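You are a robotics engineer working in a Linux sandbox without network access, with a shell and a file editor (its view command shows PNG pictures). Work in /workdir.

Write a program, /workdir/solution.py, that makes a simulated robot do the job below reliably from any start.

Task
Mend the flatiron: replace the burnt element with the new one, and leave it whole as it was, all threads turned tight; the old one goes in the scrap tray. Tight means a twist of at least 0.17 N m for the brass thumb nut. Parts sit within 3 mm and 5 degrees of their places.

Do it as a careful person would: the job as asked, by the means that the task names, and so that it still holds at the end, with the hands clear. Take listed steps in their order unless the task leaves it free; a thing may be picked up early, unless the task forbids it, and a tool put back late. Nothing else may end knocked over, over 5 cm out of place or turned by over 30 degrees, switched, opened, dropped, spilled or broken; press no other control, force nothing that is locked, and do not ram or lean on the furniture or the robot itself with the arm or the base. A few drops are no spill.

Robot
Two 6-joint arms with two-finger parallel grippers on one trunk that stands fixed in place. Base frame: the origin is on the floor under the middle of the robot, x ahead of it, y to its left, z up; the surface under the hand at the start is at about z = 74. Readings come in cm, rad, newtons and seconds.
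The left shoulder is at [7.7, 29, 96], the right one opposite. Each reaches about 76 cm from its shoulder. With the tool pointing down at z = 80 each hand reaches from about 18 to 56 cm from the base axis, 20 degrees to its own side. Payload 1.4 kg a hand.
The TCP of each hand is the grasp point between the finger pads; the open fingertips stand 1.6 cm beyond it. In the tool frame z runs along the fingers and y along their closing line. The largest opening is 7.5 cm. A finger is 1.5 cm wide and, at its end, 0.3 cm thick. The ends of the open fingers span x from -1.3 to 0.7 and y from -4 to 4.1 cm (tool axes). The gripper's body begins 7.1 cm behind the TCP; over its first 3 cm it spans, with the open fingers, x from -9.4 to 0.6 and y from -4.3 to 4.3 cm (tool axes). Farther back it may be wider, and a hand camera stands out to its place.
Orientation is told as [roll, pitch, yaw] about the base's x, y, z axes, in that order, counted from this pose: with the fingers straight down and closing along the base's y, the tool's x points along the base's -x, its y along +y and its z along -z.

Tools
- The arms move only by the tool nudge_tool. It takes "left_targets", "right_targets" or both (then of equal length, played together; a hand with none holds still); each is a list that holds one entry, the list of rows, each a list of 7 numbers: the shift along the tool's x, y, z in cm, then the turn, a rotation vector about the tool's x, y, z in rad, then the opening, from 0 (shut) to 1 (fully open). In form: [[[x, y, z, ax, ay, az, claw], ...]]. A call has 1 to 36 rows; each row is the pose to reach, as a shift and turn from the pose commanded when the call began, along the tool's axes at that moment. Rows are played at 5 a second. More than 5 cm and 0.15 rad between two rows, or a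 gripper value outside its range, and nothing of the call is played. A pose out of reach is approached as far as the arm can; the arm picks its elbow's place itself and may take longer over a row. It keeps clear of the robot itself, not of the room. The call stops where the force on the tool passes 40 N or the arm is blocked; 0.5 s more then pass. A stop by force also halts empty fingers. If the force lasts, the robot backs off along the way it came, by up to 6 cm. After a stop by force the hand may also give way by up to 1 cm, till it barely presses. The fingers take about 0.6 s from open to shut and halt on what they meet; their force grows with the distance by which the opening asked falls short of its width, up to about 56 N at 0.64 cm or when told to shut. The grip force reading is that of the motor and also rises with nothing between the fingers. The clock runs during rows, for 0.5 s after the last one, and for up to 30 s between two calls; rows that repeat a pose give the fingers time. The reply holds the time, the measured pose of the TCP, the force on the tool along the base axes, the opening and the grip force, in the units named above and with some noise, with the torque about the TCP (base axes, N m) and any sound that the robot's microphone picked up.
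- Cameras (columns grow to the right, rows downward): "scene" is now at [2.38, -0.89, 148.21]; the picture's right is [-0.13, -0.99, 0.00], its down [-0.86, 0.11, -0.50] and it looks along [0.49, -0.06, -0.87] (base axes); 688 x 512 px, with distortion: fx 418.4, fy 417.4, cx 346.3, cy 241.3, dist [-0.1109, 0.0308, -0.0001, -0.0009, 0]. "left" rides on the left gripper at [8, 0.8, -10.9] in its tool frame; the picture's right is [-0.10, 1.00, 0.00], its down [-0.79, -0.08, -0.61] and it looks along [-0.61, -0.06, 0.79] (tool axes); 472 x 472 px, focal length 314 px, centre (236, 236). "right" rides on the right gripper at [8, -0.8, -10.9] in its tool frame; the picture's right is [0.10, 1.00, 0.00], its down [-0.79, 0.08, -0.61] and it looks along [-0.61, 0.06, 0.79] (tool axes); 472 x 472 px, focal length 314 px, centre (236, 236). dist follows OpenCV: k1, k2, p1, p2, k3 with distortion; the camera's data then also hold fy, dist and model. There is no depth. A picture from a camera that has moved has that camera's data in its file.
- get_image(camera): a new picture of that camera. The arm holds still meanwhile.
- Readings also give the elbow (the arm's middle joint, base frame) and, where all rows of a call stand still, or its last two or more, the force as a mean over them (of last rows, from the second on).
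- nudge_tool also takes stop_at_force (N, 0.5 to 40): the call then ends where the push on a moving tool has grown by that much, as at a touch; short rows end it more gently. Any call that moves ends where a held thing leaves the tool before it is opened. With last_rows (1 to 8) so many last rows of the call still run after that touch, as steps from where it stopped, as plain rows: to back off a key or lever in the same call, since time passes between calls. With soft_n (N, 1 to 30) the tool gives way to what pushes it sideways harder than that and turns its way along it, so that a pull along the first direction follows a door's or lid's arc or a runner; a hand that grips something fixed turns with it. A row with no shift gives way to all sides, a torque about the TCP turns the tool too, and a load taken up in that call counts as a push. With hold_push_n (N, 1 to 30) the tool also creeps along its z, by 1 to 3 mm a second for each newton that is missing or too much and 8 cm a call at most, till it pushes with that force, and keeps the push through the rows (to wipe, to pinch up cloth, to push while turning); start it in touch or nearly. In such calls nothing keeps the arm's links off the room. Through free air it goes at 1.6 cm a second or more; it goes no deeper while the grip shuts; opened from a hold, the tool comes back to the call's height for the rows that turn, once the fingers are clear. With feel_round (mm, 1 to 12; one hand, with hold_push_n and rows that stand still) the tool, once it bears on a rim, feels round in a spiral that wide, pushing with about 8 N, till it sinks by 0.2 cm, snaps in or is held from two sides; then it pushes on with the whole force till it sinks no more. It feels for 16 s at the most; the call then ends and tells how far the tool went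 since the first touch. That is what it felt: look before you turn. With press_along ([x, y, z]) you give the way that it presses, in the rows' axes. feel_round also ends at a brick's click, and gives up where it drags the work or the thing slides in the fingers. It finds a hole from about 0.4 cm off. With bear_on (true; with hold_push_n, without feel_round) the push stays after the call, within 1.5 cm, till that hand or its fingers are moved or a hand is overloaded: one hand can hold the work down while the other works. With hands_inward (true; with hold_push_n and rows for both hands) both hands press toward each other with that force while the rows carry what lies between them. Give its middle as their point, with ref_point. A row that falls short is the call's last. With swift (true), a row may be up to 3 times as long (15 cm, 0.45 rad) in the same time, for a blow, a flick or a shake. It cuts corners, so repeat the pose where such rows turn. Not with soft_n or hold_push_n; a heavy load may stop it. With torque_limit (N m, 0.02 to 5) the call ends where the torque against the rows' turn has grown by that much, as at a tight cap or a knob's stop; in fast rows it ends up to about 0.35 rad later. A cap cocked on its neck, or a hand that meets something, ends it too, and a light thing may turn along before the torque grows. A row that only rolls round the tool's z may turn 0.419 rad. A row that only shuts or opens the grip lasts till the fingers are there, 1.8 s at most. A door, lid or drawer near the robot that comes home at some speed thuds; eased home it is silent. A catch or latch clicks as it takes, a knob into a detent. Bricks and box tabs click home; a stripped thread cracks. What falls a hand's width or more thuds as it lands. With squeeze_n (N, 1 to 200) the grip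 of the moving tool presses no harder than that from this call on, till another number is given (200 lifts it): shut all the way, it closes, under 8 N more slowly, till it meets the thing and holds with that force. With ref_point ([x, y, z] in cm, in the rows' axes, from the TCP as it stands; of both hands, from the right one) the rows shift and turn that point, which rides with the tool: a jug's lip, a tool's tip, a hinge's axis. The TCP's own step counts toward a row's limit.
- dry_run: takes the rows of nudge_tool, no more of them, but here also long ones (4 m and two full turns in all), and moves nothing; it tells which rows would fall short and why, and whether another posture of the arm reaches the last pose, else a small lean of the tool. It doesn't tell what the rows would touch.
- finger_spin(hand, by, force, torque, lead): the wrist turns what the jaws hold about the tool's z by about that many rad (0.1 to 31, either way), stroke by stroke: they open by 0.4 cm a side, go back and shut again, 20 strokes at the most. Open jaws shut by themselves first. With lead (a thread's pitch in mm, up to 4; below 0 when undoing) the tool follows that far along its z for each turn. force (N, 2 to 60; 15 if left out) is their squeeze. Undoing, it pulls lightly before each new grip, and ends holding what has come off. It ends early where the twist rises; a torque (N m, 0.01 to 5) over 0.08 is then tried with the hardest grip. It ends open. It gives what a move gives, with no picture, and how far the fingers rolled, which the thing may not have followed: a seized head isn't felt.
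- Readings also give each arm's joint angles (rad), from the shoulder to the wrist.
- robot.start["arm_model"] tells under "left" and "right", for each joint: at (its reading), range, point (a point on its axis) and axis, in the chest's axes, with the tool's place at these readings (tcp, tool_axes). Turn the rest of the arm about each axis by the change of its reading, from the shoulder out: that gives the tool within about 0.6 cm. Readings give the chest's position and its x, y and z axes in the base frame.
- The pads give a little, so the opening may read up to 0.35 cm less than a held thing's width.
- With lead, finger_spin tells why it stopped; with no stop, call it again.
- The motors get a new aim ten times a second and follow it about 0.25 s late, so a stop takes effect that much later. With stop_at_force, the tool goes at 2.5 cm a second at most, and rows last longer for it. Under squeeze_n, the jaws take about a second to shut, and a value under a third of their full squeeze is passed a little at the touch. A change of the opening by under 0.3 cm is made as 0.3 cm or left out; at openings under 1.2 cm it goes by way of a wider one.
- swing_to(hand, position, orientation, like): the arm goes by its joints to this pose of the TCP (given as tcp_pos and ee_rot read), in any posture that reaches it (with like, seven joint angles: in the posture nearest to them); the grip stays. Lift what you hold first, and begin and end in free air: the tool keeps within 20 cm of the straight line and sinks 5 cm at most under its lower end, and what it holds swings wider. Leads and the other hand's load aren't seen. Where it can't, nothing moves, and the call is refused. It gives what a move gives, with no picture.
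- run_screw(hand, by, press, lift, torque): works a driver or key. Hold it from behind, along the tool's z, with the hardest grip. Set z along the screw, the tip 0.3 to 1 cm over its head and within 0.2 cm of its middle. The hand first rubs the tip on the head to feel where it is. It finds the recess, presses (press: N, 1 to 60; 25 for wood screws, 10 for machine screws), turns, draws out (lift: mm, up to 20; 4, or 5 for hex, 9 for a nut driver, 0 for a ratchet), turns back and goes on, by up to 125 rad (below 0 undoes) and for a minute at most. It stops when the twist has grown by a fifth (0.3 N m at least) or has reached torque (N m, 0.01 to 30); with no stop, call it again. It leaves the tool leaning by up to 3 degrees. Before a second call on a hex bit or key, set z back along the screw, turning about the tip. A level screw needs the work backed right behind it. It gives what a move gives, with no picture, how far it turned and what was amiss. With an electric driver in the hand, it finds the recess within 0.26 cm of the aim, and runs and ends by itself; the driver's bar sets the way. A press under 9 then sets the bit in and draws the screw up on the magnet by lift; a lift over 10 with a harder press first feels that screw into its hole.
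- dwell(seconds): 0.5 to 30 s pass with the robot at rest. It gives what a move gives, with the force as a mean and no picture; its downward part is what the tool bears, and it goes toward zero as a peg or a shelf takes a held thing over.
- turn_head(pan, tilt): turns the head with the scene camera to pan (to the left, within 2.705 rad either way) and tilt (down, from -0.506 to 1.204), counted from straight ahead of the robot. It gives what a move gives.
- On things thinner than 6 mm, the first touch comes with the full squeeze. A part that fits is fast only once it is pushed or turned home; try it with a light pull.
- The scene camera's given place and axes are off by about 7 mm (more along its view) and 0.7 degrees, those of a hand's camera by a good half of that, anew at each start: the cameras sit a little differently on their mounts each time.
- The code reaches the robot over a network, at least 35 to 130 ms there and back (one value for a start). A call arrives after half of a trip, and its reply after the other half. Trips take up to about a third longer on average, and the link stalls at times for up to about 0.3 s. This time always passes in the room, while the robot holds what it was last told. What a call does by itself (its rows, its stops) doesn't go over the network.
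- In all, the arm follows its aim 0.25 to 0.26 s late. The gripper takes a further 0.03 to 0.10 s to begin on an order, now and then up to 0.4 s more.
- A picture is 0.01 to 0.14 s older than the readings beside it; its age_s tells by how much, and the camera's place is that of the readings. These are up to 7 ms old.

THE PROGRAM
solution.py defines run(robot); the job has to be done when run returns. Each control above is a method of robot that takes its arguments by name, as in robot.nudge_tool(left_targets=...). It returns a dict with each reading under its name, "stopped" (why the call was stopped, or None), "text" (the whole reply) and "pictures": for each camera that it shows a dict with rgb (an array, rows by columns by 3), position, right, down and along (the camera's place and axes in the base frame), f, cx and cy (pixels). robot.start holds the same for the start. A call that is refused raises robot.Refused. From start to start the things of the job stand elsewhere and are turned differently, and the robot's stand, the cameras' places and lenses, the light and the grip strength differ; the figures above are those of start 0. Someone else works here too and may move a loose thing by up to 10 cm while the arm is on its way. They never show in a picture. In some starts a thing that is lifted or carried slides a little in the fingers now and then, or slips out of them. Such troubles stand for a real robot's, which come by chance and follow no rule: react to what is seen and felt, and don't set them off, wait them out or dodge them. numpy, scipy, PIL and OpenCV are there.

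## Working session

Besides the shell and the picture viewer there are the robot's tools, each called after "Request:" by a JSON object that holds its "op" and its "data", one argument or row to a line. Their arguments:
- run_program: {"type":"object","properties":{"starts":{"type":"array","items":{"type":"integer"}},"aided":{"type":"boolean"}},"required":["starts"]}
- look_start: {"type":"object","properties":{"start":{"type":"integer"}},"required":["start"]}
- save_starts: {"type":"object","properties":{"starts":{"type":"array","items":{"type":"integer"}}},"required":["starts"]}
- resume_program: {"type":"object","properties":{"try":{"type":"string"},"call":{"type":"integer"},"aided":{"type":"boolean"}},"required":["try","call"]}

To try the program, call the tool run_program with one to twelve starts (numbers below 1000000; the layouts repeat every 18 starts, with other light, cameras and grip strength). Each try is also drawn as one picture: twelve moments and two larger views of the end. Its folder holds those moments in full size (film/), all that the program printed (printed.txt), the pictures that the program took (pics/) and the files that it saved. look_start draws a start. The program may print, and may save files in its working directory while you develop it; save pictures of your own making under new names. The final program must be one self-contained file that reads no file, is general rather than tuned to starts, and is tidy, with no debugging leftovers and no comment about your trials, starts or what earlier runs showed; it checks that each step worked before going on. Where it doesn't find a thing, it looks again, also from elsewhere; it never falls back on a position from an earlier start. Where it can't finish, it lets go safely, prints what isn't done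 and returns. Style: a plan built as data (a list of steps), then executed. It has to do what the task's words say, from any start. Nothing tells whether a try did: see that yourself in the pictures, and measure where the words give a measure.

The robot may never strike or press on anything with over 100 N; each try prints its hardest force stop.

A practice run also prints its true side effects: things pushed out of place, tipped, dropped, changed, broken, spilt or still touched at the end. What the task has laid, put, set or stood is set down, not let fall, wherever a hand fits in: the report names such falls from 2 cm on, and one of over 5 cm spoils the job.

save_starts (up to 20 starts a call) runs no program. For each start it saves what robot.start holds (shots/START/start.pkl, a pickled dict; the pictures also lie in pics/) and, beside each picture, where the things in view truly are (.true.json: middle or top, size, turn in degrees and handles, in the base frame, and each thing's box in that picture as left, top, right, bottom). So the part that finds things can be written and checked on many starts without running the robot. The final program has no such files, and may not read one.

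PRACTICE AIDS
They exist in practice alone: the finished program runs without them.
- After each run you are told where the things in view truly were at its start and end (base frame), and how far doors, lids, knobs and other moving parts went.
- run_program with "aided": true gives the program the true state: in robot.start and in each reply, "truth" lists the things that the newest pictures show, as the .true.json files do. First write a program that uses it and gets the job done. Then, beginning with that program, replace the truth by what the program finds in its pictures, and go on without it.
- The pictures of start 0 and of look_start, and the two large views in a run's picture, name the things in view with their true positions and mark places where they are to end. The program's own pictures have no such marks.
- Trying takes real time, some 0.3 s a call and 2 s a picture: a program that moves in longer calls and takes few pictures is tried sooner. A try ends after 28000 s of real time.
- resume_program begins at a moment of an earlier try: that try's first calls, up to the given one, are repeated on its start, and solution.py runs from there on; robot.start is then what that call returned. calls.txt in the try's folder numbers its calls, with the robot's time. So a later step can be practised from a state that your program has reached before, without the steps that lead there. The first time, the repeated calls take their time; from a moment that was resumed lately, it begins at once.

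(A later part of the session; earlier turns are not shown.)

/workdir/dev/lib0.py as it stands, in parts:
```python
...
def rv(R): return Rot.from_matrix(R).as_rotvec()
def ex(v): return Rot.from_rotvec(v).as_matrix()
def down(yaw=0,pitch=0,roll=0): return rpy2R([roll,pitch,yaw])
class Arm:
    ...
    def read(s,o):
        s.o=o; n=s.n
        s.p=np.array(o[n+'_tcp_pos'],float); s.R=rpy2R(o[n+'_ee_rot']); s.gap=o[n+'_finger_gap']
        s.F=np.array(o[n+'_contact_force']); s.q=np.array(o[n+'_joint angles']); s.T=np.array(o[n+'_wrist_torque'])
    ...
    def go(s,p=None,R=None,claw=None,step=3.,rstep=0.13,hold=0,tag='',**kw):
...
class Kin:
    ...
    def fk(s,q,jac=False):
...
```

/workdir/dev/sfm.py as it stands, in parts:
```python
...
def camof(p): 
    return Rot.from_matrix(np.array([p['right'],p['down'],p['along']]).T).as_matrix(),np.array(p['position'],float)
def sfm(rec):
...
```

```bash
cd /workdir; cat > dev/dense.py <<'E'
import sys,pickle,numpy as np,cv2
sys.path.insert(0,'dev')
from sfm import *
from scipy.optimize import least_squares
run=sys.argv[1]
start,rec=pickle.load(open('runs/'+run+'/rec.pkl','rb')); Rs,ts,X,cnt=pickle.load(open('dev/sfm_'+run+'.pkl','rb'))
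N=len(rec)
rng=np.random.default_rng(0); best=None
for k in range(300):
    a=X[rng.choice(len(X),3,replace=False)]; n=np.cross(a[1]-a[0],a[2]-a[0]); n/=np.linalg.norm(n)
    inl=np.abs((X-a[0])@n)<0.15
    if best is None or inl.sum()>best.sum(): best=inl
c=X[best].mean(0); n=np.linalg.svd(X[best]-c)[2][2]; n*=np.sign(n[2])
u=np.cross([0,0,1],n); u/=np.linalg.norm(u); v=-np.cross(n,u); print(best.sum(),c,n,u,v)
S=0.06; W,H=900,700; o=c-u*W/2*S-v*H/2*S
masks={}
for a in ('left','right'):
    m=np.percentile([r['pic']['rgb'].max(2) for r in rec if r['arm']==a],75,axis=0)<62
    masks[a]=(~(cv2.dilate(m.astype(np.uint8),np.ones((9,9),np.uint8))>0)).astype(np.uint8)
Km=np.array([[313.6,0,235.5],[0,313.6,235.5],[0,0,1]])
def Hm(i): return Km@Rs[i].T@np.array([u*S,v*S,o-ts[i]]).T
G=[cv2.cvtColor(r['pic']['rgb'],cv2.COLOR_RGB2GRAY).astype(np.float32) for r in rec]
good=cnt>30
for it in range(5):
    ims=[];ms=[]
    for i in range(N):
        g=cv2.warpPerspective(G[i],Hm(i),(W,H),flags=cv2.INTER_CUBIC|cv2.WARP_INVERSE_MAP)
        m=cv2.warpPerspective(masks[rec[i]['arm']],Hm(i),(W,H),flags=cv2.INTER_NEAREST|cv2.WARP_INVERSE_MAP)
        g=np.clip(128+150*(cv2.GaussianBlur(g,(0,0),1.2)/(cv2.GaussianBlur(g,(0,0),6)+1)-1),0,255).astype(np.uint8)
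        ims.append(g); ms.append(cv2.erode(m,np.ones((25,25),np.uint8)))
    A=np.array(ims)[good].astype(np.float32); A[np.array(ms)[good]==0]=np.nan
    import warnings; warnings.simplefilter('ignore')
    ref=np.nanmedian(A,0); dev=np.nanmedian(np.abs(A-ref),0); ref=np.nan_to_num(ref,nan=128).astype(np.uint8)
    hull=np.zeros((H,W),np.uint8); cv2.fillConvexPoly(hull,cv2.convexHull((np.c_[(X[best]-o)@u,(X[best]-o)@v]/S).astype(np.int32)),1)
    P=cv2.goodFeaturesToTrack(ref,900,0.01,9,mask=hull,blockSize=9)[:,0]
    obs=[]
    for i in range(N):
        Q,st,err=cv2.calcOpticalFlowPyrLK(ref,ims[i],P,None,winSize=(21,21),maxLevel=2 if it<2 else 0)
        ok=(st[:,0]>0)&(ms[i][P[:,1].astype(int),P[:,0].astype(int)]>0)
        for k in np.where(ok)[0]:
            ok[k]=np.corrcoef(cv2.getRectSubPix(ref,(21,21),tuple(P[k])).ravel(),cv2.getRectSubPix(ims[i],(21,21),tuple(Q[k])).ravel())[0,1]>0.9
        if ok.sum()<25: good[i]=False; obs.append(None); continue
        uv=cv2.perspectiveTransform(Q[ok][None].astype(float),Hm(i))[0]; Xw=o+P[ok,:1]*S*u+P[ok,1:]*S*v
        def f(x):
            y=(Xw-ts[i]-x[3:])@(ex(x[:3])@Rs[i]); return (y[:,:2]/y[:,2:]*313.6+235.5-uv).ravel()
        s=least_squares(f,np.zeros(6),loss='cauchy',f_scale=0.3); Rs[i]=ex(s.x[:3])@Rs[i]; ts[i]=ts[i]+s.x[3:]
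        good[i]=True; obs.append((Xw,uv,np.median(np.abs(s.fun)))); cnt[i]=ok.sum()
    print(it,good.sum(),np.median([x[2] for x in obs if x]))
cnt[~good]=0
cv2.imwrite('view/leaf.png',ref)
pickle.dump((Rs,ts,X,cnt),open('dev/sfm_'+run+'.pkl','wb')); pickle.dump(obs,open('dev/obs_'+run+'.pkl','wb'))
E
python3 dev/dense.py 004_start0; python3 dev/dense.py 004_start2; python3 dev/fitk.py 004_start2
```

```text
281 [55.721 -8.21  85.562] [-0.863 -0.003  0.505] [ 0.003 -1.     0.   ] [-0.505 -0.002 -0.863]
0 60 0.033299394083378786
1 60 0.030469169901111925
2 60 0.0300577805736566
3 60 0.02940679071198815
4 60 0.02912386696581848
344 [56.71  -7.687 85.299] [-0.856 -0.039  0.516] [ 0.046 -0.999  0.   ] [-0.516 -0.024 -0.857]
0 62 0.04464549183829547
1 62 0.04358911309524416
2 62 0.04329612340379185
3 62 0.04277930984502376
4 62 0.04295710838450084
left fk-read [ 0.005 -0.024  0.014 -0.033 -0.031  0.014] [0.035 0.024 0.035 0.048 0.059 0.061] 
 mount [  7.998   0.747 -10.889 -28.409 -31.382  91.764] [0.025 0.023 0.015 0.045 0.054 0.031]
right fk-read [-0.004  0.006 -0.009 -0.005 -0.006  0.011] [0.025 0.022 0.028 0.043 0.064 0.066] 
 mount [  8.052  -0.695 -10.993 -30.505 -27.741  81.108] [0.049 0.03  0.027 0.044 0.039 0.042]
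0 r rand 145 [-0.01  0.07  0.01  0.1  -0.03  0.14] dq [ 0.14 -0.01 -0.02 -0.02 -0.08  0.03] q [0.36 0.07 1.97 0.75 1.76 0.38]
1 r rand 142 [ 0.   -0.11 -0.01 -0.1  -0.03 -0.15] dq [-0.14 -0.18  0.31 -0.12  0.11 -0.01] q [0.5  0.71 0.96 1.35 1.6  0.43]
2 r rand 200 [-0.01 -0.02 -0.01  0.11  0.01 -0.  ] dq [-0.06 -0.06  0.09 -0.08 -0.11 -0.02] q [ 0.54 -0.06  2.09  0.7   1.87  0.5 ]
3 r rand 159 [ 0.02 -0.06  0.02 -0.1  -0.07 -0.13] dq [-0.1  -0.09  0.01  0.08  0.12 -0.01] q [0.72 0.1  1.82 0.87 1.68 0.93]
4 r rand 202 [ 0.    0.04 -0.02 -0.01  0.06  0.1 ] dq [ 0.07  0.1  -0.08  0.03 -0.02 -0.02] q [0.36 0.23 1.75 0.64 1.73 0.67]
5 r rand 146 [ 0.06 -0.03  0.   -0.12  0.03 -0.09] dq [-0.08  0.08 -0.15  0.16  0.08 -0.01] q [0.69 0.4  1.46 1.02 1.69 1.18]
6 r rand 132 [-0.09  0.08 -0.03 -0.07 -0.14  0.11] dq [ 0.3  -0.05  0.06 -0.06  0.17  0.16] q [ 0.64 -0.04  2.    0.95  1.68  1.18]
7 r rand 219 [ 0.04 -0.06  0.03  0.01  0.09 -0.1 ] dq [-0.12 -0.   -0.04  0.11 -0.06 -0.01] q [0.65 0.4  1.39 1.17 1.8  1.35]
8 r rand 98 [-0.13  0.04  0.05  0.14  0.01  0.13] dq [ 0.18 -0.2   0.1   0.07 -0.11  0.08] q [ 0.6  -0.16  2.08  0.97  2.    1.31]
9 r rand 87 [ 0.08  0.02 -0.01 -0.14 -0.16 -0.21] dq [-0.04  0.05 -0.16  0.08  0.21  0.18] q [0.76 0.49 1.26 1.39 1.61 1.35]
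10 r rand 82 [-0.09  0.07  0.03  0.19  0.03  0.16] dq [ 0.16 -0.08  0.08 -0.1  -0.17 -0.01] q [0.72 0.14 1.75 1.26 2.06 1.57]
11 r rand 166 [-0.04  0.1  -0.03 -0.21 -0.04  0.05] dq [ 0.19  0.05 -0.06  0.06  0.23  0.08] q [0.44 0.5  1.31 1.06 1.56 0.86]
12 r rand 94 [-0.06  0.07 -0.    0.09 -0.16  0.09] dq [ 0.13 -0.18  0.23 -0.22 -0.04  0.04] q [0.32 0.6  1.13 1.39 1.74 0.56]
13 r rand 198 [ 0.03 -0.02 -0.01  0.06  0.12 -0.02] dq [-0.07  0.06 -0.04  0.02 -0.13 -0.03] q [0.73 0.54 1.29 1.09 1.94 0.93]
14 r rand 102 [-0.06  0.06  0.    0.03 -0.12  0.13] dq [ 0.19 -0.07  0.03 -0.07  0.04  0.06] q [0.61 0.12 1.86 1.08 1.74 0.92]
15 r rand 192 [-0.06 -0.01 -0.01  0.16  0.06  0.01] dq [-0.01 -0.15  0.27 -0.13 -0.17  0.01] q [0.49 0.53 1.22 1.19 1.78 0.28]
16 r rand 178 [ 0.08 -0.08 -0.02 -0.1   0.06 -0.11] dq [-0.15  0.12 -0.14  0.12  0.03 -0.06] q [0.56 0.54 1.34 0.82 1.67 0.46]
17 r rand 120 [ 0.03 -0.05  0.02 -0.    0.08 -0.12] dq [-0.1   0.   -0.    0.07 -0.05  0.02] q [0.67 0.75 0.94 1.31 1.67 0.5 ]
18 r rand 188 [-0.06  0.03  0.    0.1  -0.01  0.13] dq [ 0.1  -0.12  0.14 -0.07 -0.09 -0.01] q [0.41 0.21 1.68 0.99 1.74 0.37]
19 r rand 113 [ 0.04 -0.08  0.07  0.08  0.12 -0.03] dq [-0.2  -0.09 -0.02  0.12 -0.19 -0.11] q [0.85 0.13 1.86 0.77 1.71 0.42]
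20 r rand 184 [-0.1   0.03  0.04 -0.14 -0.1   0.04] dq [ 0.11 -0.31  0.43 -0.19  0.17  0.06] q [ 0.27  0.64  1.05  1.32  1.31 -0.35]
21 r rand 190 [ 0.08 -0.01 -0.04  0.07  0.13  0.03] dq [-0.11  0.21 -0.16  0.01 -0.18 -0.07] q [ 0.6   0.26  1.8   0.63  1.74 -0.02]
22 r rand 137 [-0.01  0.04 -0.03  0.12 -0.05  0.15] dq [ 0.1  -0.05  0.08 -0.13 -0.09 -0.03] q [ 0.5   0.15  1.85  0.83  1.65 -0.35]
23 r rand 120 [-0.    0.08  0.01 -0.17  0.03  0.05] dq [ 0.15  0.12 -0.18  0.14  0.17  0.04] q [ 0.44  0.45  1.48  0.78  1.26 -0.39]
25 r rand 123 [-0.01  0.02  0.03 -0.12 -0.09  0.01] dq [ 0.07 -0.06  0.02 -0.02  0.15  0.04] q [ 0.34  0.32  1.59  1.02  1.22 -0.47]
26 r back 93 [ 0.05 -0.05 -0.02  0.    0.03 -0.12] dq [-0.12  0.06 -0.04 -0.   -0.01 -0.  ] q [0.47 0.64 1.18 1.24 1.61 0.47]
27 r back 99 [-0.02  0.07  0.04  0.03  0.04  0.14] dq [ 0.12  0.08 -0.19  0.14 -0.05 -0.02] q [0.48 0.62 1.18 1.24 1.61 0.48]
28 r back 90 [-0.06  0.1  -0.05 -0.03 -0.02  0.11] dq [ 0.18 -0.    0.12 -0.11  0.04  0.06] q [0.48 0.64 1.17 1.25 1.62 0.48]
29 r back 101 [ 0.07 -0.07  0.01 -0.    0.01 -0.12] dq [-0.15  0.07 -0.14  0.08 -0.01 -0.04] q [0.47 0.63 1.18 1.24 1.62 0.47]
30 r back 99 [ 0.05 -0.03  0.   -0.04  0.   -0.1 ] dq [-0.09  0.08 -0.14  0.08  0.03  0.01] q [0.47 0.63 1.18 1.24 1.62 0.47]
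31 r back 100 [ 0.04 -0.07  0.   -0.03  0.   -0.12] dq [-0.14 -0.   -0.01  0.02  0.02 -0.02] q [0.47 0.63 1.18 1.24 1.62 0.47]
32 r backr 100 [ 0.05 -0.05  0.01  0.03 -0.   -0.11] dq [-0.12  0.03 -0.09  0.04 -0.02 -0.01] q [0.48 0.63 1.17 1.25 1.61 0.48]
33 r backr 95 [-0.03  0.08 -0.03 -0.08 -0.02  0.1 ] dq [ 0.14  0.05 -0.02 -0.01  0.08  0.04] q [0.48 0.65 1.16 1.26 1.62 0.48]
34 r backr 95 [ 0.04 -0.08 -0.02 -0.04  0.02 -0.13] dq [-0.14 -0.    0.06 -0.03  0.03 -0.01] q [0.47 0.65 1.16 1.25 1.61 0.47]
35 r backr 100 [-0.02  0.02 -0.01 -0.04 -0.03  0.09] dq [ 0.06 -0.02  0.04 -0.03  0.05 -0.03] q [0.48 0.63 1.18 1.24 1.62 0.48]
36 r backr 91 [-0.02  0.07  0.   -0.    0.01  0.12] dq [ 0.12  0.06 -0.09  0.04 -0.    0.01] q [0.48 0.64 1.17 1.24 1.61 0.47]
37 r backr 98 [ 0.06 -0.04 -0.02 -0.06  0.   -0.12] dq [-0.1   0.1  -0.12  0.06  0.05  0.02] q [0.48 0.63 1.18 1.24 1.62 0.48]
38 l rand 111 [-0.03  0.04 -0.   -0.09 -0.19  0.1 ] dq [-0.04 -0.25  0.23 -0.19  0.05  0.05] q [0.6  0.17 1.71 1.07 1.58 0.36]
39 l rand 53 [ 0.06 -0.02 -0.02  0.07 -0.19  0.19] dq [-0.06  0.09 -0.17 -0.02  0.19  0.11] q [0.74 0.78 0.99 1.39 1.47 0.22]
40 l rand 220 [ 0.11  0.04 -0.03  0.11  0.11  0.05] dq [-0.15  0.22 -0.23  0.15 -0.05 -0.08] q [0.74 0.42 1.58 0.56 1.7  0.34]
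41 l rand 147 [-0.06 -0.03 -0.02 -0.03 -0.04 -0.15] dq [ 0.14 -0.05  0.1  -0.09  0.   -0.02] q [0.71 0.27 1.75 0.78 1.69 0.34]
42 l rand 133 [-0.03  0.07 -0.02 -0.18 -0.07  0.15] dq [-0.13 -0.25  0.27 -0.2  -0.07  0.04] q [0.72 0.08 1.86 0.94 1.63 0.03]
43 l rand 129 [ 0.05 -0.02  0.07  0.1   0.27  0.08] dq [-0.13  0.21 -0.43  0.45 -0.2   0.07] q [1.12 0.36 1.53 0.79 1.87 0.16]
44 l rand 54 [-0.02 -0.02  0.02  0.08 -0.06  0.11] dq [ 0.05  0.   -0.03  0.03  0.16  0.1 ] q [0.81 0.26 1.77 0.7  1.4  0.02]
45 l rand 69 [ 0.04 -0.08  0.07  0.08  0.29  0.04] dq [-0.06  0.34 -0.64  0.51 -0.23  0.06] q [1.11 0.56 1.3  1.   1.84 0.16]
47 l rand 94 [-0.03 -0.01 -0.03  0.07 -0.09  0.04] dq [ 0.06 -0.04  0.13 -0.14  0.15  0.04] q [ 0.58  0.24  1.82  0.64  1.14 -0.42]
49 l rand 147 [ 0.08  0.05 -0.03 -0.01  0.16 -0.  ] dq [-0.18  0.06  0.01 -0.02 -0.22 -0.08] q [1.02 0.22 1.81 0.58 1.84 0.1 ]
50 l rand 127 [-0.07 -0.07 -0.03  0.14  0.09 -0.11] dq [ 0.15  0.17 -0.2   0.19  0.03  0.02] q [0.89 0.61 1.28 0.71 1.7  0.11]
51 l rand 229 [ 0.01 -0.01 -0.02  0.2   0.01 -0.  ] dq [ 0.03  0.16 -0.2   0.18  0.13 -0.05] q [0.69 0.66 1.07 0.91 1.6  0.24]
52 l rand 164 [ 0.08  0.01  0.04 -0.1   0.16  0.02] dq [-0.13  0.16 -0.34  0.19 -0.21 -0.07] q [0.81 0.68 1.04 1.28 1.86 0.36]
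53 l rand 102 [-0.06 -0.07 -0.04 -0.05 -0.13 -0.2 ] dq [ 0.2  -0.07  0.14 -0.21  0.04 -0.01] q [0.66 0.4  1.56 0.99 1.72 0.4 ]
54 l rand 181 [ 0.06  0.06 -0.01  0.07 -0.13  0.14] dq [-0.12 -0.06  0.06 -0.03  0.14 -0.03] q [0.8  0.41 1.38 1.04 1.52 0.59]
55 l rand 175 [ 0.   -0.04 -0.06  0.09  0.08  0.01] dq [ 0.01  0.19 -0.11  0.06 -0.01  0.04] q [1.09 0.32 1.71 0.64 1.96 0.74]
56 l rand 162 [-0.1   0.   -0.02 -0.06  0.04 -0.27] dq [ 0.16 -0.07  0.15 -0.13 -0.11 -0.07] q [0.95 0.06 2.04 0.6  1.92 0.79]
57 l rand 88 [-0.01 -0.    0.01 -0.06 -0.17 -0.1 ] dq [ 0.04 -0.1   0.06 -0.14  0.05 -0.07] q [0.61 0.68 1.08 1.41 1.71 0.77]
58 l rand 137 [-0.01 -0.01  0.07 -0.02 -0.04  0.15] dq [ 0.01 -0.08 -0.08  0.14  0.06  0.15] q [0.7  0.13 1.75 1.05 1.68 1.12]
59 l rand 177 [ 0.06  0.01  0.    0.   -0.01  0.14] dq [-0.09  0.02 -0.04  0.02  0.02  0.04] q [0.82 0.35 1.54 1.01 1.73 1.1 ]
60 l rand 237 [-0.13 -0.08  0.02  0.12  0.13 -0.19] dq [ 0.18  0.27 -0.52  0.43 -0.02 -0.01] q [0.81 0.8  0.75 1.35 1.93 1.34]
61 l rand 79 [-0.11  0.07  0.03 -0.07 -0.17 -0.32] dq [ 0.07 -0.26  0.2  -0.16  0.   -0.26] q [0.74 0.06 1.84 1.08 1.73 1.51]
62 l rand 145 [ 0.08 -0.03  0.04  0.12 -0.06  0.13] dq [-0.03  0.15 -0.38  0.29  0.15  0.08] q [0.77 0.49 1.31 1.19 1.74 1.6 ]
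[-1.565 -0.276 -2.672] [ 0.734 -1.996 -0.866 -0.002]
[ 2.15   1.11   0.008 -4.775  0.176 -0.743  0.218  0.186 -0.057] [ 0.102  0.188 -0.313]
[-2.053  0.785  1.124 -0.42   0.93   1.04  -0.016  0.174  0.032] [-0.245 -0.071  0.058]
```

```bash
cd /workdir
cat > dev/ba2.py <<'E'
import sys,pickle,numpy as np
sys.path.insert(0,'dev')
from sfm import *
from scipy.optimize import least_squares
run=sys.argv[1]; SAG=float(sys.argv[2])
start,rec=pickle.load(open('runs/'+run+'/rec.pkl','rb')); obs=pickle.load(open('dev/obs_'+run+'.pkl','rb'))
K={n:Kin(start,n) for n in ('left','right')}
nuts=np.array([t['centre'] for t in start['truth'] if 'nut' in t['name']])+[0,0,.8]
def chain(k,q):
    R=np.eye(3); t=np.zeros(3); P=[];A=[]
    E=Rot.from_rotvec(k.ax*(q-k.at)[:,None]).as_matrix()
    for i in range(6):
        P.append(R@k.pt[i]+t); A.append(R@k.ax[i]); t=t+R@(k.pt[i]-E[i]@k.pt[i]); R=R@E[i]
    return np.array(P),np.array(A),R@k.tcp+t,R@k.R
def tau(k,q):
    P,A,p,R=chain(k,q)
    ms=[(1,1.4,(P[1]+P[2])/2),(2,1.0,(P[2]+P[3])/2),(3,0.45,(P[3]+P[4])/2),(4,0.4,P[5]),(5,0.7,p+R@[-4,0,-9])]
    return np.array([sum(m*9.81*np.cross((c-P[j])/100,[0,0,-1])@A[j] for l,m,c in ms if l>=j) for j in range(6)])
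prev={}
for r in rec:
    q=r['q'][K[r['arm']].idx]; r['q6']=q; r['tau']=tau(K[r['arm']],q); r['dir']=np.sign(q-prev.get(r['arm'],q)); prev[r['arm']]=q
use=[i for i,r in enumerate(rec) if obs[i] and r['tag']=='rand' and r['dir'].any()]
def cam(r,y):
    k=K[r['arm']]; q=r['q6']; p0,R0_=k.fk(q); p,R=k.fk(q+y[:6]+y[12:18]*r['tau']-y[18:24]*r['dir'])
    Rc,tc=camof(r['pic']); return R@ex(y[6:9])@R0_.T@Rc, p+R@(R0_.T@(tc-p0)+y[9:12])
sig=np.tile([.03]*3+[.05]*3+[.005]*3+[.25]*3+[SAG]*3+[SAG*4]*3+[.003]*6,2)
def Y(x,a): return x[7:31] if a=='left' else x[31:]
def res(x):
    out=[]
    for i in use:
        Rm,tm=cam(rec[i],Y(x,rec[i]['arm'])); Xw,uv,_=obs[i]
        Xw=(1+x[6])*(Xw-[56,-8,85])@ex(x[:3]).T+[56,-8,85]+x[3:6]
        y=(Xw-tm)@Rm; out.append((y[:,:2]/y[:,2:]*313.6+235.5-uv).ravel()/np.sqrt(len(uv)/6)/0.2)
    return np.r_[np.concatenate(out),x[7:]/sig]
s=least_squares(res,np.zeros(55),x_scale='jac'); x=s.x; sd=np.sqrt(np.diag(np.linalg.inv(s.jac.T@s.jac)))
print('rms px',np.sqrt((s.fun[:-48]**2).sum()/len(use)/12)*0.2)
for a in K:
    y=Y(x,a); e=Y(sd,a)
    print(a,'off',np.degrees(y[:6]),'+-',np.degrees(e[:6]),'\n mount',np.degrees(y[6:9]),y[9:12],'+-',e[9:12],'\n sag deg/Nm',np.degrees(y[12:18]),'+-',np.degrees(e[12:18]),'\n back',np.degrees(y[18:24]))
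    for n in nuts:
        A=np.zeros((3,3));b=np.zeros(3);m=0
        for i in use:
            r=rec[i]
            if r['arm']!=a: continue
            Rm,tm=cam(r,y); z=(n-tm)@Rm; uv=z[:2]/z[2]*313.6+235.5
            if not(25<uv[0]<447 and 25<uv[1]<175): continue
            u0,v0=uv.round().astype(int); P=r['pic']['rgb'][v0-16:v0+17,u0-16:u0+17].astype(float)
            br=((P[...,0]-P[...,2])>0.5*np.percentile(P[...,0]-P[...,2],70)).astype(np.uint8)
            nl,lab,st,ce=cv2.connectedComponentsWithStats(1-br)
            c=[k for k in range(1,nl) if 15<st[k,4]<200 and st[k,0]>0 and st[k,1]>0 and st[k,0]+st[k,2]<33 and st[k,1]+st[k,3]<33]
            if len(c)!=1: continue
            d=Rm@np.r_[(ce[c[0]]+[u0-16,v0-16]-235.5)/313.6,1]; d/=np.linalg.norm(d); M=np.eye(3)-np.outer(d,d); A+=M;b+=M@tm;m+=1
        if m>2: print('  nut',n,m,np.linalg.solve(A,b)-n)
print('tau range',np.min([r['tau'] for r in rec],0),np.max([r['tau'] for r in rec],0))
pickle.dump({a:Y(x,a) for a in K},open('dev/cal_'+run+'.pkl','wb'))
E
for r in 004_start0 004_start2; do for s in 1e-6 0.005; do echo == $r $s; python3 dev/ba2.py $r $s; done; done
```

```text
== 004_start0 1e-6
rms px 0.3170749577548891
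left off [-0.381  1.306  0.21   2.365  1.582 -4.132] +- [0.019 0.044 0.071 0.08  0.018 0.276] 
 mount [ 0.301  0.294 -0.004] [ 0.241 -0.106 -0.728] +- [0.012 0.062 0.017] 
 sag deg/Nm [ 0.  0.  0.  0. -0. -0.] +- [0. 0. 0. 0. 0. 0.] 
 back [ 0.143  0.025 -0.006  0.003  0.004  0.024]
right off [ 1.641  1.569 -0.55   0.532  1.347 -0.14 ] +- [0.024 0.041 0.066 0.071 0.017 0.277] 
 mount [-0.264  0.278  0.203] [-0.126 -0.264 -0.534] +- [0.013 0.061 0.017] 
 sag deg/Nm [ 0. -0.  0.  0. -0.  0.] +- [0. 0. 0. 0. 0. 0.] 
 back [ 0.115  0.001 -0.01   0.013  0.051 -0.045]
tau range [ 0.     4.202  5.023 -0.05  -0.291 -0.006] [ 0.    11.345  5.926  0.929  0.243  0.006]
== 004_start0 0.005
rms px 0.27587349473967854
left off [-0.375  0.941  0.479  1.925  1.704 -4.092] +- [0.028 0.119 0.216 0.098 0.022 0.276] 
 mount [0.143 0.306 0.025] [ 0.269 -0.182 -0.21 ] +- [0.014 0.063 0.044] 
 sag deg/Nm [ 0.     0.011  0.001  0.531  1.147 -1.778] +- [0.286 0.004 0.035 0.063 0.112 1.043] 
 back [ 0.144  0.024 -0.002 -0.008  0.01   0.037]
right off [ 1.556  1.821 -1.541  0.307  1.332 -0.122] +- [0.034 0.105 0.256 0.092 0.017 0.277] 
 mount [-0.171  0.261  0.186] [-0.101 -0.213 -0.269] +- [0.015 0.061 0.039] 
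 sag deg/Nm [ 0.    -0.007  0.187  0.056  0.618 -0.615] +- [0.286 0.004 0.049 0.083 0.105 1.054] 
 back [ 0.122  0.005 -0.007  0.001  0.057 -0.039]
tau range [ 0.     4.202  5.023 -0.05  -0.291 -0.006] [ 0.    11.345  5.926  0.929  0.243  0.006]
== 004_start2 1e-6
rms px 0.3194826428727463
left off [ 1.909  1.212 -0.669 -4.175  0.046 -1.096] +- [0.019 0.042 0.068 0.077 0.018 0.276] 
 mount [ 0.374  0.132 -0.206] [ 0.045  0.154 -0.751] +- [0.013 0.061 0.015] 
 sag deg/Nm [ 0.  0.  0.  0. -0.  0.] +- [0. 0. 0. 0. 0. 0.] 
 back [0.115 0.016 0.033 0.025 0.041 0.088]
  nut [38.6 -5.5 87.1] 7 [ 0.611 -1.111 -0.287]
right off [-1.95   1.085 -0.228  0.819  0.916  0.975] +- [0.024 0.04  0.066 0.071 0.016 0.277] 
 mount [-0.101  0.037  0.092] [-0.278 -0.093 -0.183] +- [0.013 0.06  0.017] 
 sag deg/Nm [-0.  0.  0.  0.  0.  0.] +- [0. 0. 0. 0. 0. 0.] 
 back [0.122 0.023 0.006 0.003 0.041 0.022]
tau range [ 0.     4.163  5.026 -0.045 -0.289 -0.006] [ 0.    11.401  5.933  0.931  0.243  0.006]
== 004_start2 0.005
rms px 0.27610262477508885
left off [ 1.962  0.486 -0.393 -4.298  0.121 -1.064] +- [0.027 0.12  0.212 0.095 0.023 0.276] 
 mount [ 0.321  0.121 -0.206] [ 0.052  0.135 -0.419] +- [0.015 0.062 0.044] 
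 sag deg/Nm [-0.     0.03   0.018  0.262  0.726  1.441] +- [0.286 0.004 0.033 0.061 0.1   1.034] 
 back [0.111 0.033 0.043 0.019 0.035 0.104]
  nut [38.6 -5.5 87.1] 8 [ 0.49  -1.014 -0.352]
right off [-1.898  0.455 -0.438  0.924  0.905  1.055] +- [0.034 0.107 0.244 0.09  0.016 0.277] 
 mount [ 0.027 -0.013  0.027] [-0.248 -0.042  0.245] +- [0.015 0.06  0.041] 
 sag deg/Nm [-0.     0.028  0.036  0.461  1.121 -0.878] +- [0.286 0.004 0.046 0.081 0.106 1.049] 
 back [ 0.124  0.033  0.008 -0.012  0.039  0.033]
tau range [ 0.     4.163  5.026 -0.045 -0.289 -0.006] [ 0.    11.401  5.933  0.931  0.243  0.006]
```

```bash
cd /workdir; python3 - <<'E'
s=open('dev/ba2.py').read()
head=s[:s.index('def cam(r,y)')]
open('dev/ba3.py','w').write(head+'''
GEO=float(sys.argv[3]); FOC=float(sys.argv[4])
def nutholes(rgb):
    P=cv2.GaussianBlur(rgb.astype(np.float32),(0,0),.6)
    br=((P[...,0]-P[...,2])/(P[...,0]+P[...,2]+20)>0.22).astype(np.uint8)
    nl,lab,st,ce=cv2.connectedComponentsWithStats(1-br)
    return [ce[k] for k in range(1,nl) if 12<st[k,4]<220 and st[k,4]>0.65*st[k,2]*st[k,3] and st[k,2]>=st[k,3]-1]
def cam(r,y):
    k=K[r['arm']]; q=r['q6']; p0,R0_=k.fk(q); P,A,p,R=chain(k,q+y[:6]+y[12:18]*r['tau']-y[18:24]*r['dir'])
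    p=p+y[24]*(P[2]-P[1])/26.4+y[25]*(P[3]-P[2])/25.2+y[26:29]; B=ex([y[29],y[30],0]); p=B@(p-P[0])+P[0]; R=B@R
    Rc,tc=camof(r['pic']); return R@ex(y[6:9])@R0_.T@Rc, p+R@(R0_.T@(tc-p0)+y[9:12])
def proj(Xw,Rm,tm,y):
    z=(Xw-tm)@Rm; n=z[:,:2]/z[:,2:]; return n*(1+y[34]*(n**2).sum(1)[:,None])*313.6*(1+y[31])+235.5+y[32:34]
s1=[.03]*3+[.05]*3+[.005]*3+[.25]*3+[SAG]*3+[SAG*4]*3+[.003]*6+[GEO]*5+[GEO/50]*2+[FOC,FOC*300,FOC*300,FOC*3]; n1=len(s1)
sig=np.tile(s1,2)
def Y(x,a): return x[9:9+n1] if a=='left' else x[9+n1:]
old=pickle.load(open('dev/cal_'+run+'.pkl','rb')); NO={}
for i in use:
    r=rec[i]; y=np.r_[old[r['arm']],np.zeros(11)]; uv=proj(nuts,*cam(r,y),y); H=np.array(nutholes(r['pic']['rgb'])).reshape(-1,2)
    NO[i]=[(k,H[np.argmin(np.linalg.norm(H-uv[k],axis=1))]) for k in range(2) if len(H) and np.linalg.norm(H-uv[k],axis=1).min()<35]
def res(x,show=False):
    out=[];ne=[]; NX=nuts+x[-6:].reshape(2,3); x=x[:-6]
    for i in use:
        y=Y(x,rec[i]['arm']); Rm,tm=cam(rec[i],y); Xw,uv,_=obs[i]
        D=Xw-[56,-8,85]; D[:,1]+=x[7]*D[:,1]+x[8]*D[:,2]
        Xw=(1+x[6])*D@ex(x[:3]).T+[56,-8,85]+x[3:6]
        out.append((proj(Xw,Rm,tm,y)-uv).ravel()/np.sqrt(len(uv)/6)/0.2)
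        for k,h in NO[i]:
            e=(proj(NX[k:k+1],Rm,tm,y)[0]-h)/.6; ne.append(e/np.sqrt(1+e@e/4)**.8)
    if show: print('rms',np.sqrt((np.concatenate(out)**2).sum()/len(use)/12)*0.2,'nuts',len(ne),np.median(np.abs(ne))*.6)
    return np.r_[np.concatenate(out+ne),x[9:]/sig]
x0=np.r_[np.zeros(9),old['left'],np.zeros(11),old['right'],np.zeros(11+6)]
s=least_squares(res,x0,x_scale='jac',max_nfev=25); x=s.x; sd=np.sqrt(np.diag(np.linalg.inv(s.jac.T@s.jac))); res(x,True)
print('nut err',x[-6:]); x=x[:-6]; sd=sd[:-6]
np.set_printoptions(precision=2)
for a in K:
    y=Y(x,a); e=Y(sd,a)
    print(a,'off',np.degrees(y[:6]),'mount',np.degrees(y[6:9]),y[9:12],'\\n sag',np.degrees(y[12:18]),'back',np.degrees(y[18:24]),'\\n geo',y[24:29],np.degrees(y[29:31]),'+-',e[24:29],'f',y[31:35]*[100,1,1,100],'+-',e[31:35]*[100,1,1,100])
pickle.dump({a:Y(x,a) for a in K},open('dev/cal3_'+run+'.pkl','wb'))
''')
E
for r in 004_start0 004_start2; do (for s in "0.005 1e-6 1e-6" "0.005 1e-6 0.01" "0.005 0.3 0.01"; do echo == $r $s; python3 dev/ba3.py $r $s; done > /tmp/$r.txt 2>&1 ) & done; wait; cat /tmp/004_start?.txt
```

```text
== 004_start0 0.005 1e-6 1e-6
rms 0.2753670104362735 nuts 50 0.358359586487417
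nut err [-0.633  0.766 -0.808 -0.547  0.724 -0.813]
left off [-0.37  0.98  0.51  1.9   1.7  -4.09] mount [0.13 0.3  0.02] [ 0.27 -0.19 -0.2 ] 
 sag [ 0.    0.01 -0.01  0.56  1.17 -1.82] back [ 0.14  0.02 -0.   -0.01  0.01  0.04] 
 geo [ 0. -0.  0. -0. -0.] [-0.  0.] +- [0. 0. 0. 0. 0.] f [-0. -0.  0. -0.] +- [0. 0. 0. 0.]
right off [ 1.54  1.86 -1.57  0.28  1.33 -0.12] mount [-0.17  0.27  0.19] [-0.1  -0.21 -0.27] 
 sag [-0.   -0.01  0.2   0.04  0.6  -0.6 ] back [ 0.12  0.01 -0.01 -0.    0.06 -0.04] 
 geo [ 0.  0. -0.  0.  0.] [ 0. -0.] +- [0. 0. 0. 0. 0.] f [-0.  0.  0. -0.] +- [0. 0. 0. 0.]
== 004_start0 0.005 1e-6 0.01
rms 0.26776673960501646 nuts 50 0.3696187807796771
nut err [-0.627  0.726 -0.682 -0.547  0.695 -0.696]
left off [-0.36  1.13  0.36  1.95  1.69 -4.11] mount [0.14 0.31 0.05] [ 0.15 -0.27 -0.23] 
 sag [ 0.    0.   -0.    0.49  0.92 -1.15] back [ 0.14  0.03  0.   -0.01  0.01  0.04] 
 geo [ 0. -0.  0. -0. -0.] [-0.  0.] +- [0. 0. 0. 0. 0.] f [-0.31 -0.62  0.32 -0.28] +- [0.11 0.18 0.26 0.08]
right off [ 1.48  1.76 -1.59  0.35  1.32 -0.16] mount [-0.19  0.22  0.18] [-0.14 -0.17 -0.33] 
 sag [ 0.  -0.   0.2 -0.   0.5 -0.2] back [ 0.12  0.   -0.01  0.    0.06 -0.04] 
 geo [ 0.  0. -0.  0.  0.] [ 0. -0.] +- [0. 0. 0. 0. 0.] f [-0.05  0.39  0.57 -0.04] +- [0.1  0.17 0.26 0.08]
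== 004_start0 0.005 0.3 0.01
rms 0.24332277064713922 nuts 50 0.23457259530995533
nut err [-0.565  0.819 -0.49  -0.484  0.783 -0.478]
left off [-0.51  0.72  0.2   2.28  1.72 -4.15] mount [0.19 0.32 0.03] [ 0.16 -0.19 -0.24] 
 sag [-0.    0.02  0.04  0.39  0.99 -0.36] back [ 0.14  0.01 -0.01 -0.    0.02  0.04] 
 geo [ 0.05  0.01  0.06 -0.11  0.06] [-0.14  0.18] +- [0.11 0.1  0.29 0.24 0.24] f [-0.27 -0.14  0.17 -0.26] +- [0.11 0.19 0.27 0.08]
right off [ 1.42  0.98 -0.29  0.94  1.3  -0.18] mount [-0.19  0.21  0.21] [-0.08 -0.23 -0.3 ] 
 sag [-0.    0.06 -0.04  0.33  0.75 -0.34] back [ 0.13 -0.   -0.01  0.    0.06 -0.05] 
 geo [ 0.18  0.37 -0.06  0.11 -0.06] [ 0.06 -0.18] +- [0.1  0.11 0.29 0.24 0.24] f [ 0.23 -0.06  0.75  0.12] +- [0.1  0.17 0.26 0.09]
== 004_start2 0.005 1e-6 1e-6
rms 0.27539485726489105 nuts 36 0.8079828289172655
nut err [-8.867 51.104 10.878  0.489 -1.055 -0.438]
left off [ 1.97  0.45 -0.37 -4.29  0.12 -1.06] mount [ 0.31  0.12 -0.2 ] [ 0.05  0.13 -0.4 ] 
 sag [-0.    0.03  0.01  0.29  0.76  1.33] back [0.11 0.03 0.04 0.02 0.03 0.1 ] 
 geo [ 0.  0. -0. -0.  0.] [0. 0.] +- [0. 0. 0. 0. 0.] f [-0. -0.  0. -0.] +- [0. 0. 0. 0.]
right off [-1.9   0.44 -0.43  0.93  0.9   1.06] mount [ 0.03 -0.01  0.02] [-0.25 -0.04  0.25] 
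 sag [ 0.    0.03  0.03  0.47  1.12 -0.88] back [ 0.12  0.03  0.01 -0.01  0.04  0.03] 
 geo [ 0.  0.  0.  0. -0.] [-0. -0.] +- [0. 0. 0. 0. 0.] f [-0.  0.  0. -0.] +- [0. 0. 0. 0.]
== 004_start2 0.005 1e-6 0.01
rms 0.2701111798461499 nuts 36 2.5019483933599496
nut err [-13.898  15.586   8.952  -6.33    7.715   7.969]
left off [ 1.98  0.65 -0.73 -4.22  0.11 -1.1 ] mount [ 0.35  0.11 -0.18] [-0.12  0.1  -0.38] 
 sag [-0.    0.02  0.06  0.16  0.46  1.62] back [0.11 0.03 0.04 0.02 0.04 0.1 ] 
 geo [ 0.  0. -0. -0.  0.] [0. 0.] +- [0. 0. 0. 0. 0.] f [-0.51 -0.27  0.28 -0.52] +- [0.11 0.18 0.24 0.08]
right off [-1.95  0.36 -0.47  0.99  0.9   1.07] mount [ 0.06 -0.03  0.03] [-0.37 -0.03  0.3 ] 
 sag [ 0.    0.03  0.05  0.39  0.96 -0.55] back [ 0.12  0.03  0.01 -0.01  0.04  0.03] 
 geo [-0.  0. -0.  0. -0.] [-0. -0.] +- [0. 0. 0. 0. 0.] f [-0.46 -0.24  0.31 -0.42] +- [0.11 0.19 0.27 0.09]
== 004_start2 0.005 0.3 0.01
rms 0.2586500038558341 nuts 36 0.6251528559728092
nut err [-11.653  17.101   9.646   0.872  -1.067   0.019]
left off [ 1.73  0.02 -0.49 -4.12  0.16 -1.08] mount [ 0.35  0.12 -0.17] [ 0.05  0.18 -0.28] 
 sag [0.   0.03 0.03 0.11 0.47 1.06] back [0.11 0.04 0.05 0.02 0.04 0.1 ] 
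 geo [ 0.34  0.31 -0.14  0.17  0.14] [0.16 0.13] +- [0.11 0.1  0.29 0.24 0.25] f [-0.48  0.14 -0.03 -0.42] +- [0.09 0.17 0.24 0.07]
right off [-1.93 -0.25 -0.35  1.47  0.89  1.07] mount [0.05 0.01 0.03] [-0.29 -0.07  0.32] 
 sag [-0.    0.05 -0.    0.3   0.7  -0.33] back [ 0.12  0.03  0.01 -0.    0.04  0.04] 
 geo [ 0.32  0.33  0.09 -0.14 -0.14] [-0.36 -0.15] +- [0.1  0.1  0.29 0.24 0.25] f [-0.61 -0.5   0.08 -0.55] +- [0.1  0.19 0.27 0.07]
```

```bash
cd /workdir; cat > dev/kp.py <<'E'
import re,sys,pickle
sys.path.insert(0,'dev')
from lib0 import *
start=pickle.load(open('shots/0/start.pkl','rb')); K={n:Kin(start,n) for n in ('left','right')}
D=[]
for l in open('runs/003_start0/printed.txt'):
    if ' err [' not in l: continue
    v=[np.array(x.split(),float) for x in re.findall(r'\[([^\]]*)\]',l)]; a=l.split()[0]
    p,e,re_,F,T,q=v; k=K[a]; _,_,J=k.fk(q[k.idx],True)
    dq=np.linalg.solve(J,np.r_[e,np.radians(re_)]); t=J.T@np.r_[F/100,T]
    D.append(np.r_[dq,t]); print(a[0],np.degrees(dq).round(2),t.round(2))
D=np.array(D)
for j in range(6): print(j,np.polyfit(D[:,6+j],D[:,j],1)[0]**-1,np.corrcoef(D[:,j],D[:,6+j])[0,1])
E
python3 dev/kp.py
```

```text
r [ 0.02  0.03 -0.01 -0.11  0.39  0.01] [ 0.03 -0.1  -0.31 -0.15 -0.01  0.01]
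l [-0.19 -0.18 -0.22  0.3  -0.19  0.24] [ 0.17 -0.5  -0.78 -0.61 -0.07  0.11]
l [ 0.29  0.6  -0.6   0.07  0.29  0.19] [-0.06 -0.22 -0.48 -0.26  0.    0.03]
l [-0.04 -0.26  0.01  0.57 -0.43 -0.1 ] [-0.09 -0.17 -0.03  0.08  0.04 -0.03]
l [ 0.33  0.25 -0.26  0.33  0.57  0.37] [ 0.27 -0.17 -0.43 -0.19 -0.11  0.03]
l [ 0.21 -0.3   0.21 -0.06 -0.04  0.2 ] [-0.09 -0.14 -0.09 -0.02  0.01  0.01]
l [ 0.27  0.64  0.12 -0.17  0.03 -0.42] [ 0.11  0.03 -0.2  -0.24 -0.09 -0.02]
r [-0.03 -0.91  1.16 -0.84 -0.43 -0.02] [ 0.24  0.08  0.26  0.24 -0.08  0.  ]
r [-0.11  0.15  0.06 -0.13 -0.4  -0.07] [-0.16  0.16  0.28  0.17  0.03 -0.05]
r [ 0.35  0.23 -0.43  0.63  0.47  0.44] [ 0.19 -0.16 -0.28 -0.14 -0.1   0.02]
r [ 0.22 -0.51  0.55 -0.22  0.4  -0.01] [ 0.25  0.03  0.02 -0.01 -0.11  0.04]
r [-0.12  0.63 -0.6   0.38  0.03  0.45] [-0.36 -0.34 -0.38 -0.2   0.15 -0.01]
r [ 0.26  0.36 -0.37  0.3   0.65  0.45] [-0.16 -0.16 -0.24 -0.11  0.05 -0.01]
r [-0.13 -0.35  0.19 -0.1  -0.5   0.33] [-0.1   0.61  1.07  0.71 -0.11  0.15]
r [ 0.17  0.3  -0.09  0.1   0.04 -0.58] [-0.19  0.31 -0.14 -0.38  0.1   0.03]
r [ 0.08 -0.01  0.39 -0.14  0.07 -0.21] [-0.14  0.01  0.06  0.06  0.06 -0.01]
r [ 0.12  0.12  0.02 -0.37  0.    0.35] [-0.09 -0.19 -0.46 -0.21  0.05 -0.01]
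r [ 0.17 -0.22  0.07  0.52  0.13  0.  ] [ 0.26  0.07  0.57  0.49 -0.07 -0.08]
r [-0.11  0.22 -0.08 -0.13 -0.63 -0.42] [-0.14  0.06  0.04  0.02  0.02  0.01]
r [ 0.13 -0.54  0.55 -0.36  0.2   0.36] [-0.19  0.07  0.43  0.39  0.11 -0.04]
r [-0.07  0.5  -0.49  0.34  0.22  0.4 ] [-0.06 -0.07  0.    0.05  0.    0.01]
r [ 0.27  0.25 -0.21  0.2   0.46  0.21] [ 0.11  0.24  0.05  0.04 -0.05  0.01]
r [ 0.05 -0.43  0.43 -0.3  -0.01  0.38] [ 0.06 -0.2   0.12  0.19 -0.07  0.06]
r [-0.15 -0.21  0.17 -0.23 -0.2   0.37] [ 0.04  0.03  0.35  0.26 -0.06  0.09]
0 179.6581067154199 0.3195961922175504
1 -158.0861350495764 -0.20109858533389072
2 108.10534188789734 0.5109774349276497
3 -181.95129112313154 -0.25805215911203294
4 -258.8922372768052 -0.047815051910977374
5 39.22232255909815 0.24571424850087692
```

```bash
cd /workdir; cat > dev/e4.py <<'E'
def run(robot):
    L=Arm(robot,'left'); A=Arm(robot,'right'); K=Kin(robot.start,'right')
    import builtins
    A.log=lambda tag='':None
    def show(tag,p0,R0_):
        _,_,J=K.fk(A.q[K.idx],True)
        dq=np.linalg.solve(J,np.r_[A.p-A.cp,rv(A.R@A.cR.T)])
        print(tag,'t',A.o['clock'],'e',(A.p-p0).round(2),np.degrees(rv(A.R@R0_.T)).round(2),'cmd',(A.cp-p0).round(2),'dq',np.degrees(dq).round(2),'F',A.F,'tau',(J.T@np.r_[A.F/100,A.T]).round(2),A.o['stopped'] or '')
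    A.cR=down()
    R=down(-0.8); p=np.array([33,-24,82.])
    A.go(p,R,claw=0); show('arr',p,R)
    for k in range(2): A.go(hold=3); show('hold',p,R)
    A.read(robot.dwell(seconds=3)); show('dwell',p,R)
    for trial in range(3):
        for k in range(5):
            A.go(A.cp+(p-A.p),R@A.R.T@A.cR); show('corr',p,R)
        p=p+[[1,0,0],[0,-.3,0],[0,0,-1]][trial]; A.go(p,R); show('move',p,R)
    for k in range(6): A.go(A.cp+[0.05,0,0]); show('x+',p,R)
    for k in range(8): A.go(A.cp-[0.05,0,0]); show('x-',p,R)
    p[2]=78; A.go(p,R,step=.5); show('slow',p,R)
    for k in range(9): A.go(A.cp-[0,0,.4]); show('z-',p,R)
    A.read(robot.dwell(seconds=3)); show('dwell',p,R)
    A.go(p,R,step=.5); show('up',p,R)
    o=A.go(p-[0,0,4],R,step=.3,stop_at_force=3); show('touch',p,R)
    A.go(A.cp+[0,0,3]); show('up3',p,R)
E
cat dev/lib0.py dev/e4.py > solution.py
```

```text
(no output)
```

Request:
{"op": "run_program", "data": {
  "starts": [0],
  "aided": true
}}

```text
start 0: the program ran to its end; ended at 52 s after 50 calls; force stops 0; side effects: none; picture: runs/005_start0/film.png
truly, at the start (base frame, cm): soleplate middle [40.8, -5.1, 80.9], turned -92.0 degrees; new element middle [43.9, -39.2, 76.6], turned -91.0 degrees; chrome cover middle [40.8, -5.1, 78.0], turned -92.0 degrees; red heat knob middle [40.8, -4.1, 80.9], turned -92.0 degrees; black iron handle middle [40.8, -3.9, 82.9], turned -92.0 degrees; brass thumb nut middle [40.9, 0.6, 86.3], turned -92.0 degrees; brass thumb nut middle [40.7, -8.8, 86.3], turned -92.0 degrees; scrap top [43.5, 20.1, 75.3], turned -91.0 degrees; iron repair board middle [34.2, -8.8, 74.8], turned -91.0 degrees; scrap tray middle [43.5, 20.1, 76.3], turned -91.0 degrees; iron leaflet middle [59.9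, -9.1, 87.3], turned -91.0 degrees
truly, at the end (base frame, cm): soleplate middle [40.8, -5.1, 80.9], turned -92.0 degrees; new element middle [43.9, -39.2, 76.6], turned -91.0 degrees; chrome cover middle [40.8, -5.1, 78.0], turned -92.0 degrees; red heat knob middle [40.8, -4.1, 80.9], turned -92.0 degrees; black iron handle middle [40.8, -3.9, 82.9], turned -92.0 degrees; brass thumb nut middle [40.9, 0.6, 86.3], turned -92.0 degrees; brass thumb nut middle [40.7, -8.8, 86.3], turned -92.0 degrees; scrap top [43.5, 20.1, 75.3], turned -91.0 degrees; iron repair board middle [34.2, -8.8, 74.8], turned -91.0 degrees; scrap tray middle [43.5, 20.1, 76.3], turned -91.0 degrees; iron leaflet middle [59.9, -9.1, 87.3], turned -91.0 degrees
] [ 0.11 -0.85 -0.17] cmd [ 0.   0.  -2.4] dq [-0.07 -1.63 -0.43  1.19 -0.04  0.1 ] F [-1.2 -0.5  6.8] tau [-0.06 -1.57 -0.44  0.47 -0.17 -0.06] 
z- t 42.1 e [ 0.35  0.02 -1.55] [ 0.11 -0.85 -0.17] cmd [ 0.   0.  -2.8] dq [-0.05 -2.24 -0.48  1.87 -0.04  0.12] F [-0.9 -1.4 10.7] tau [-0.37 -2.64 -1.08  0.53 -0.15 -0.04] 
z- t 42.9 e [ 0.35  0.03 -1.56] [ 0.35 -0.78 -0.06] cmd [ 0.   0.  -3.2] dq [-0.16 -2.84 -0.71  2.75 -0.29 -0.1 ] F [-1.3 -2.  11.9] tau [-0.47 -2.85 -1.03  0.69 -0.11 -0.11] 
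z- t 43.7 e [ 0.35  0.04 -1.59] [ 0.48 -0.66 -0.06] cmd [ 0.   0.  -3.6] dq [-0.21 -3.38 -0.98  3.67 -0.42 -0.15] F [-2.2 -2.  17.3] tau [-0.43 -4.11 -1.41  1.06 -0.31 -0.13] 
dwell t 47.3 e [ 0.35  0.04 -1.59] [ 0.56 -0.58 -0.06] cmd [ 0.   0.  -3.6] dq [-0.25 -3.32 -1.06  3.76 -0.51 -0.19] F [-3.1 -1.8 16.8] tau [-0.32 -3.76 -0.92  1.3  -0.35 -0.15] 
up t 49.5 e [ 0.02  0.08 -0.17] [ 0.48 -0.09  0.06] cmd [0. 0. 0.] dq [-0.11  0.28  0.16 -0.57 -0.48 -0.16] F [ 0.4 -0.4 -0.6] tau [-0.12  0.07 -0.08 -0.12  0.09 -0.01] 
clock: 51.6
left_tcp_pos: [30.63, 13.42, 100.65]
left_ee_rot: [-0.007, -0.002, 0.001]
left_contact_force: [-0.2, -0.2, -0.1]
left_wrist_torque: [-0.04, 0.02, 0.0]
left_finger_gap: 7.5
left_gripper_force: 0.1
left_joint angles: [0.517, 0.241, 0.0, 1.45, 1.447, 1.566, 0.518]
left_elbow: [13.22, 25.9, 121.61]
right_tcp_pos: [34.4, -24.22, 76.55]
right_ee_rot: [0.017, 0.0, -0.801]
right_contact_force: [0.2, -0.9, -0.1]
right_wrist_torque: [-0.02, 0.01, -0.04]
right_finger_gap: 0.0
right_gripper_force: 42.2
right_joint angles: [0.077, 0.487, 0.0, 2.161, 0.48, 1.56, 0.88]
right_elbow: [20.29, -28.89, 119.29]
right joints allow a turn about the tool's z of: [1.047, -3.142]
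chest position: [-0.0, -0.01, 96.0]
chest axes: [[1.0, 0.0, 0.0], [0.0, 1.0, 0.0], [0.0, 0.0, 1.0]]
head pan, tilt: [-0.126, 1.052]
stopped in row 8 (right hand): the force on the tool changed by as much as was asked; the commanded pose now lies on the row's line, as far along as the tool got
touch t 51.6 e [ 0.4   0.08 -1.45] [ 0.68 -0.7  -0.06] cmd [ 0.  0. -4.] dq [-0.25 -4.23 -1.3   4.79 -0.62 -0.18] F [ 0.2 -0.9 -0.1] tau [-0.31  0.01 -0.03 -0.02  0.17  0.02] stopped in row 8 (right hand): the force on the tool changed by as much as was asked; the commanded pose now lies on the row's line, as far along as the tool got
up3 t 52.5 e [0.14 0.07 1.31] [ 0.4  -0.41 -0.06] cmd [ 0.  0. -1.] dq [-0.09 -3.63 -1.42  4.61 -0.37 -0.03] F [ 0.4 -0.5 -0.6] tau [-0.14  0.09 -0.06 -0.11  0.11 -0.02]
```

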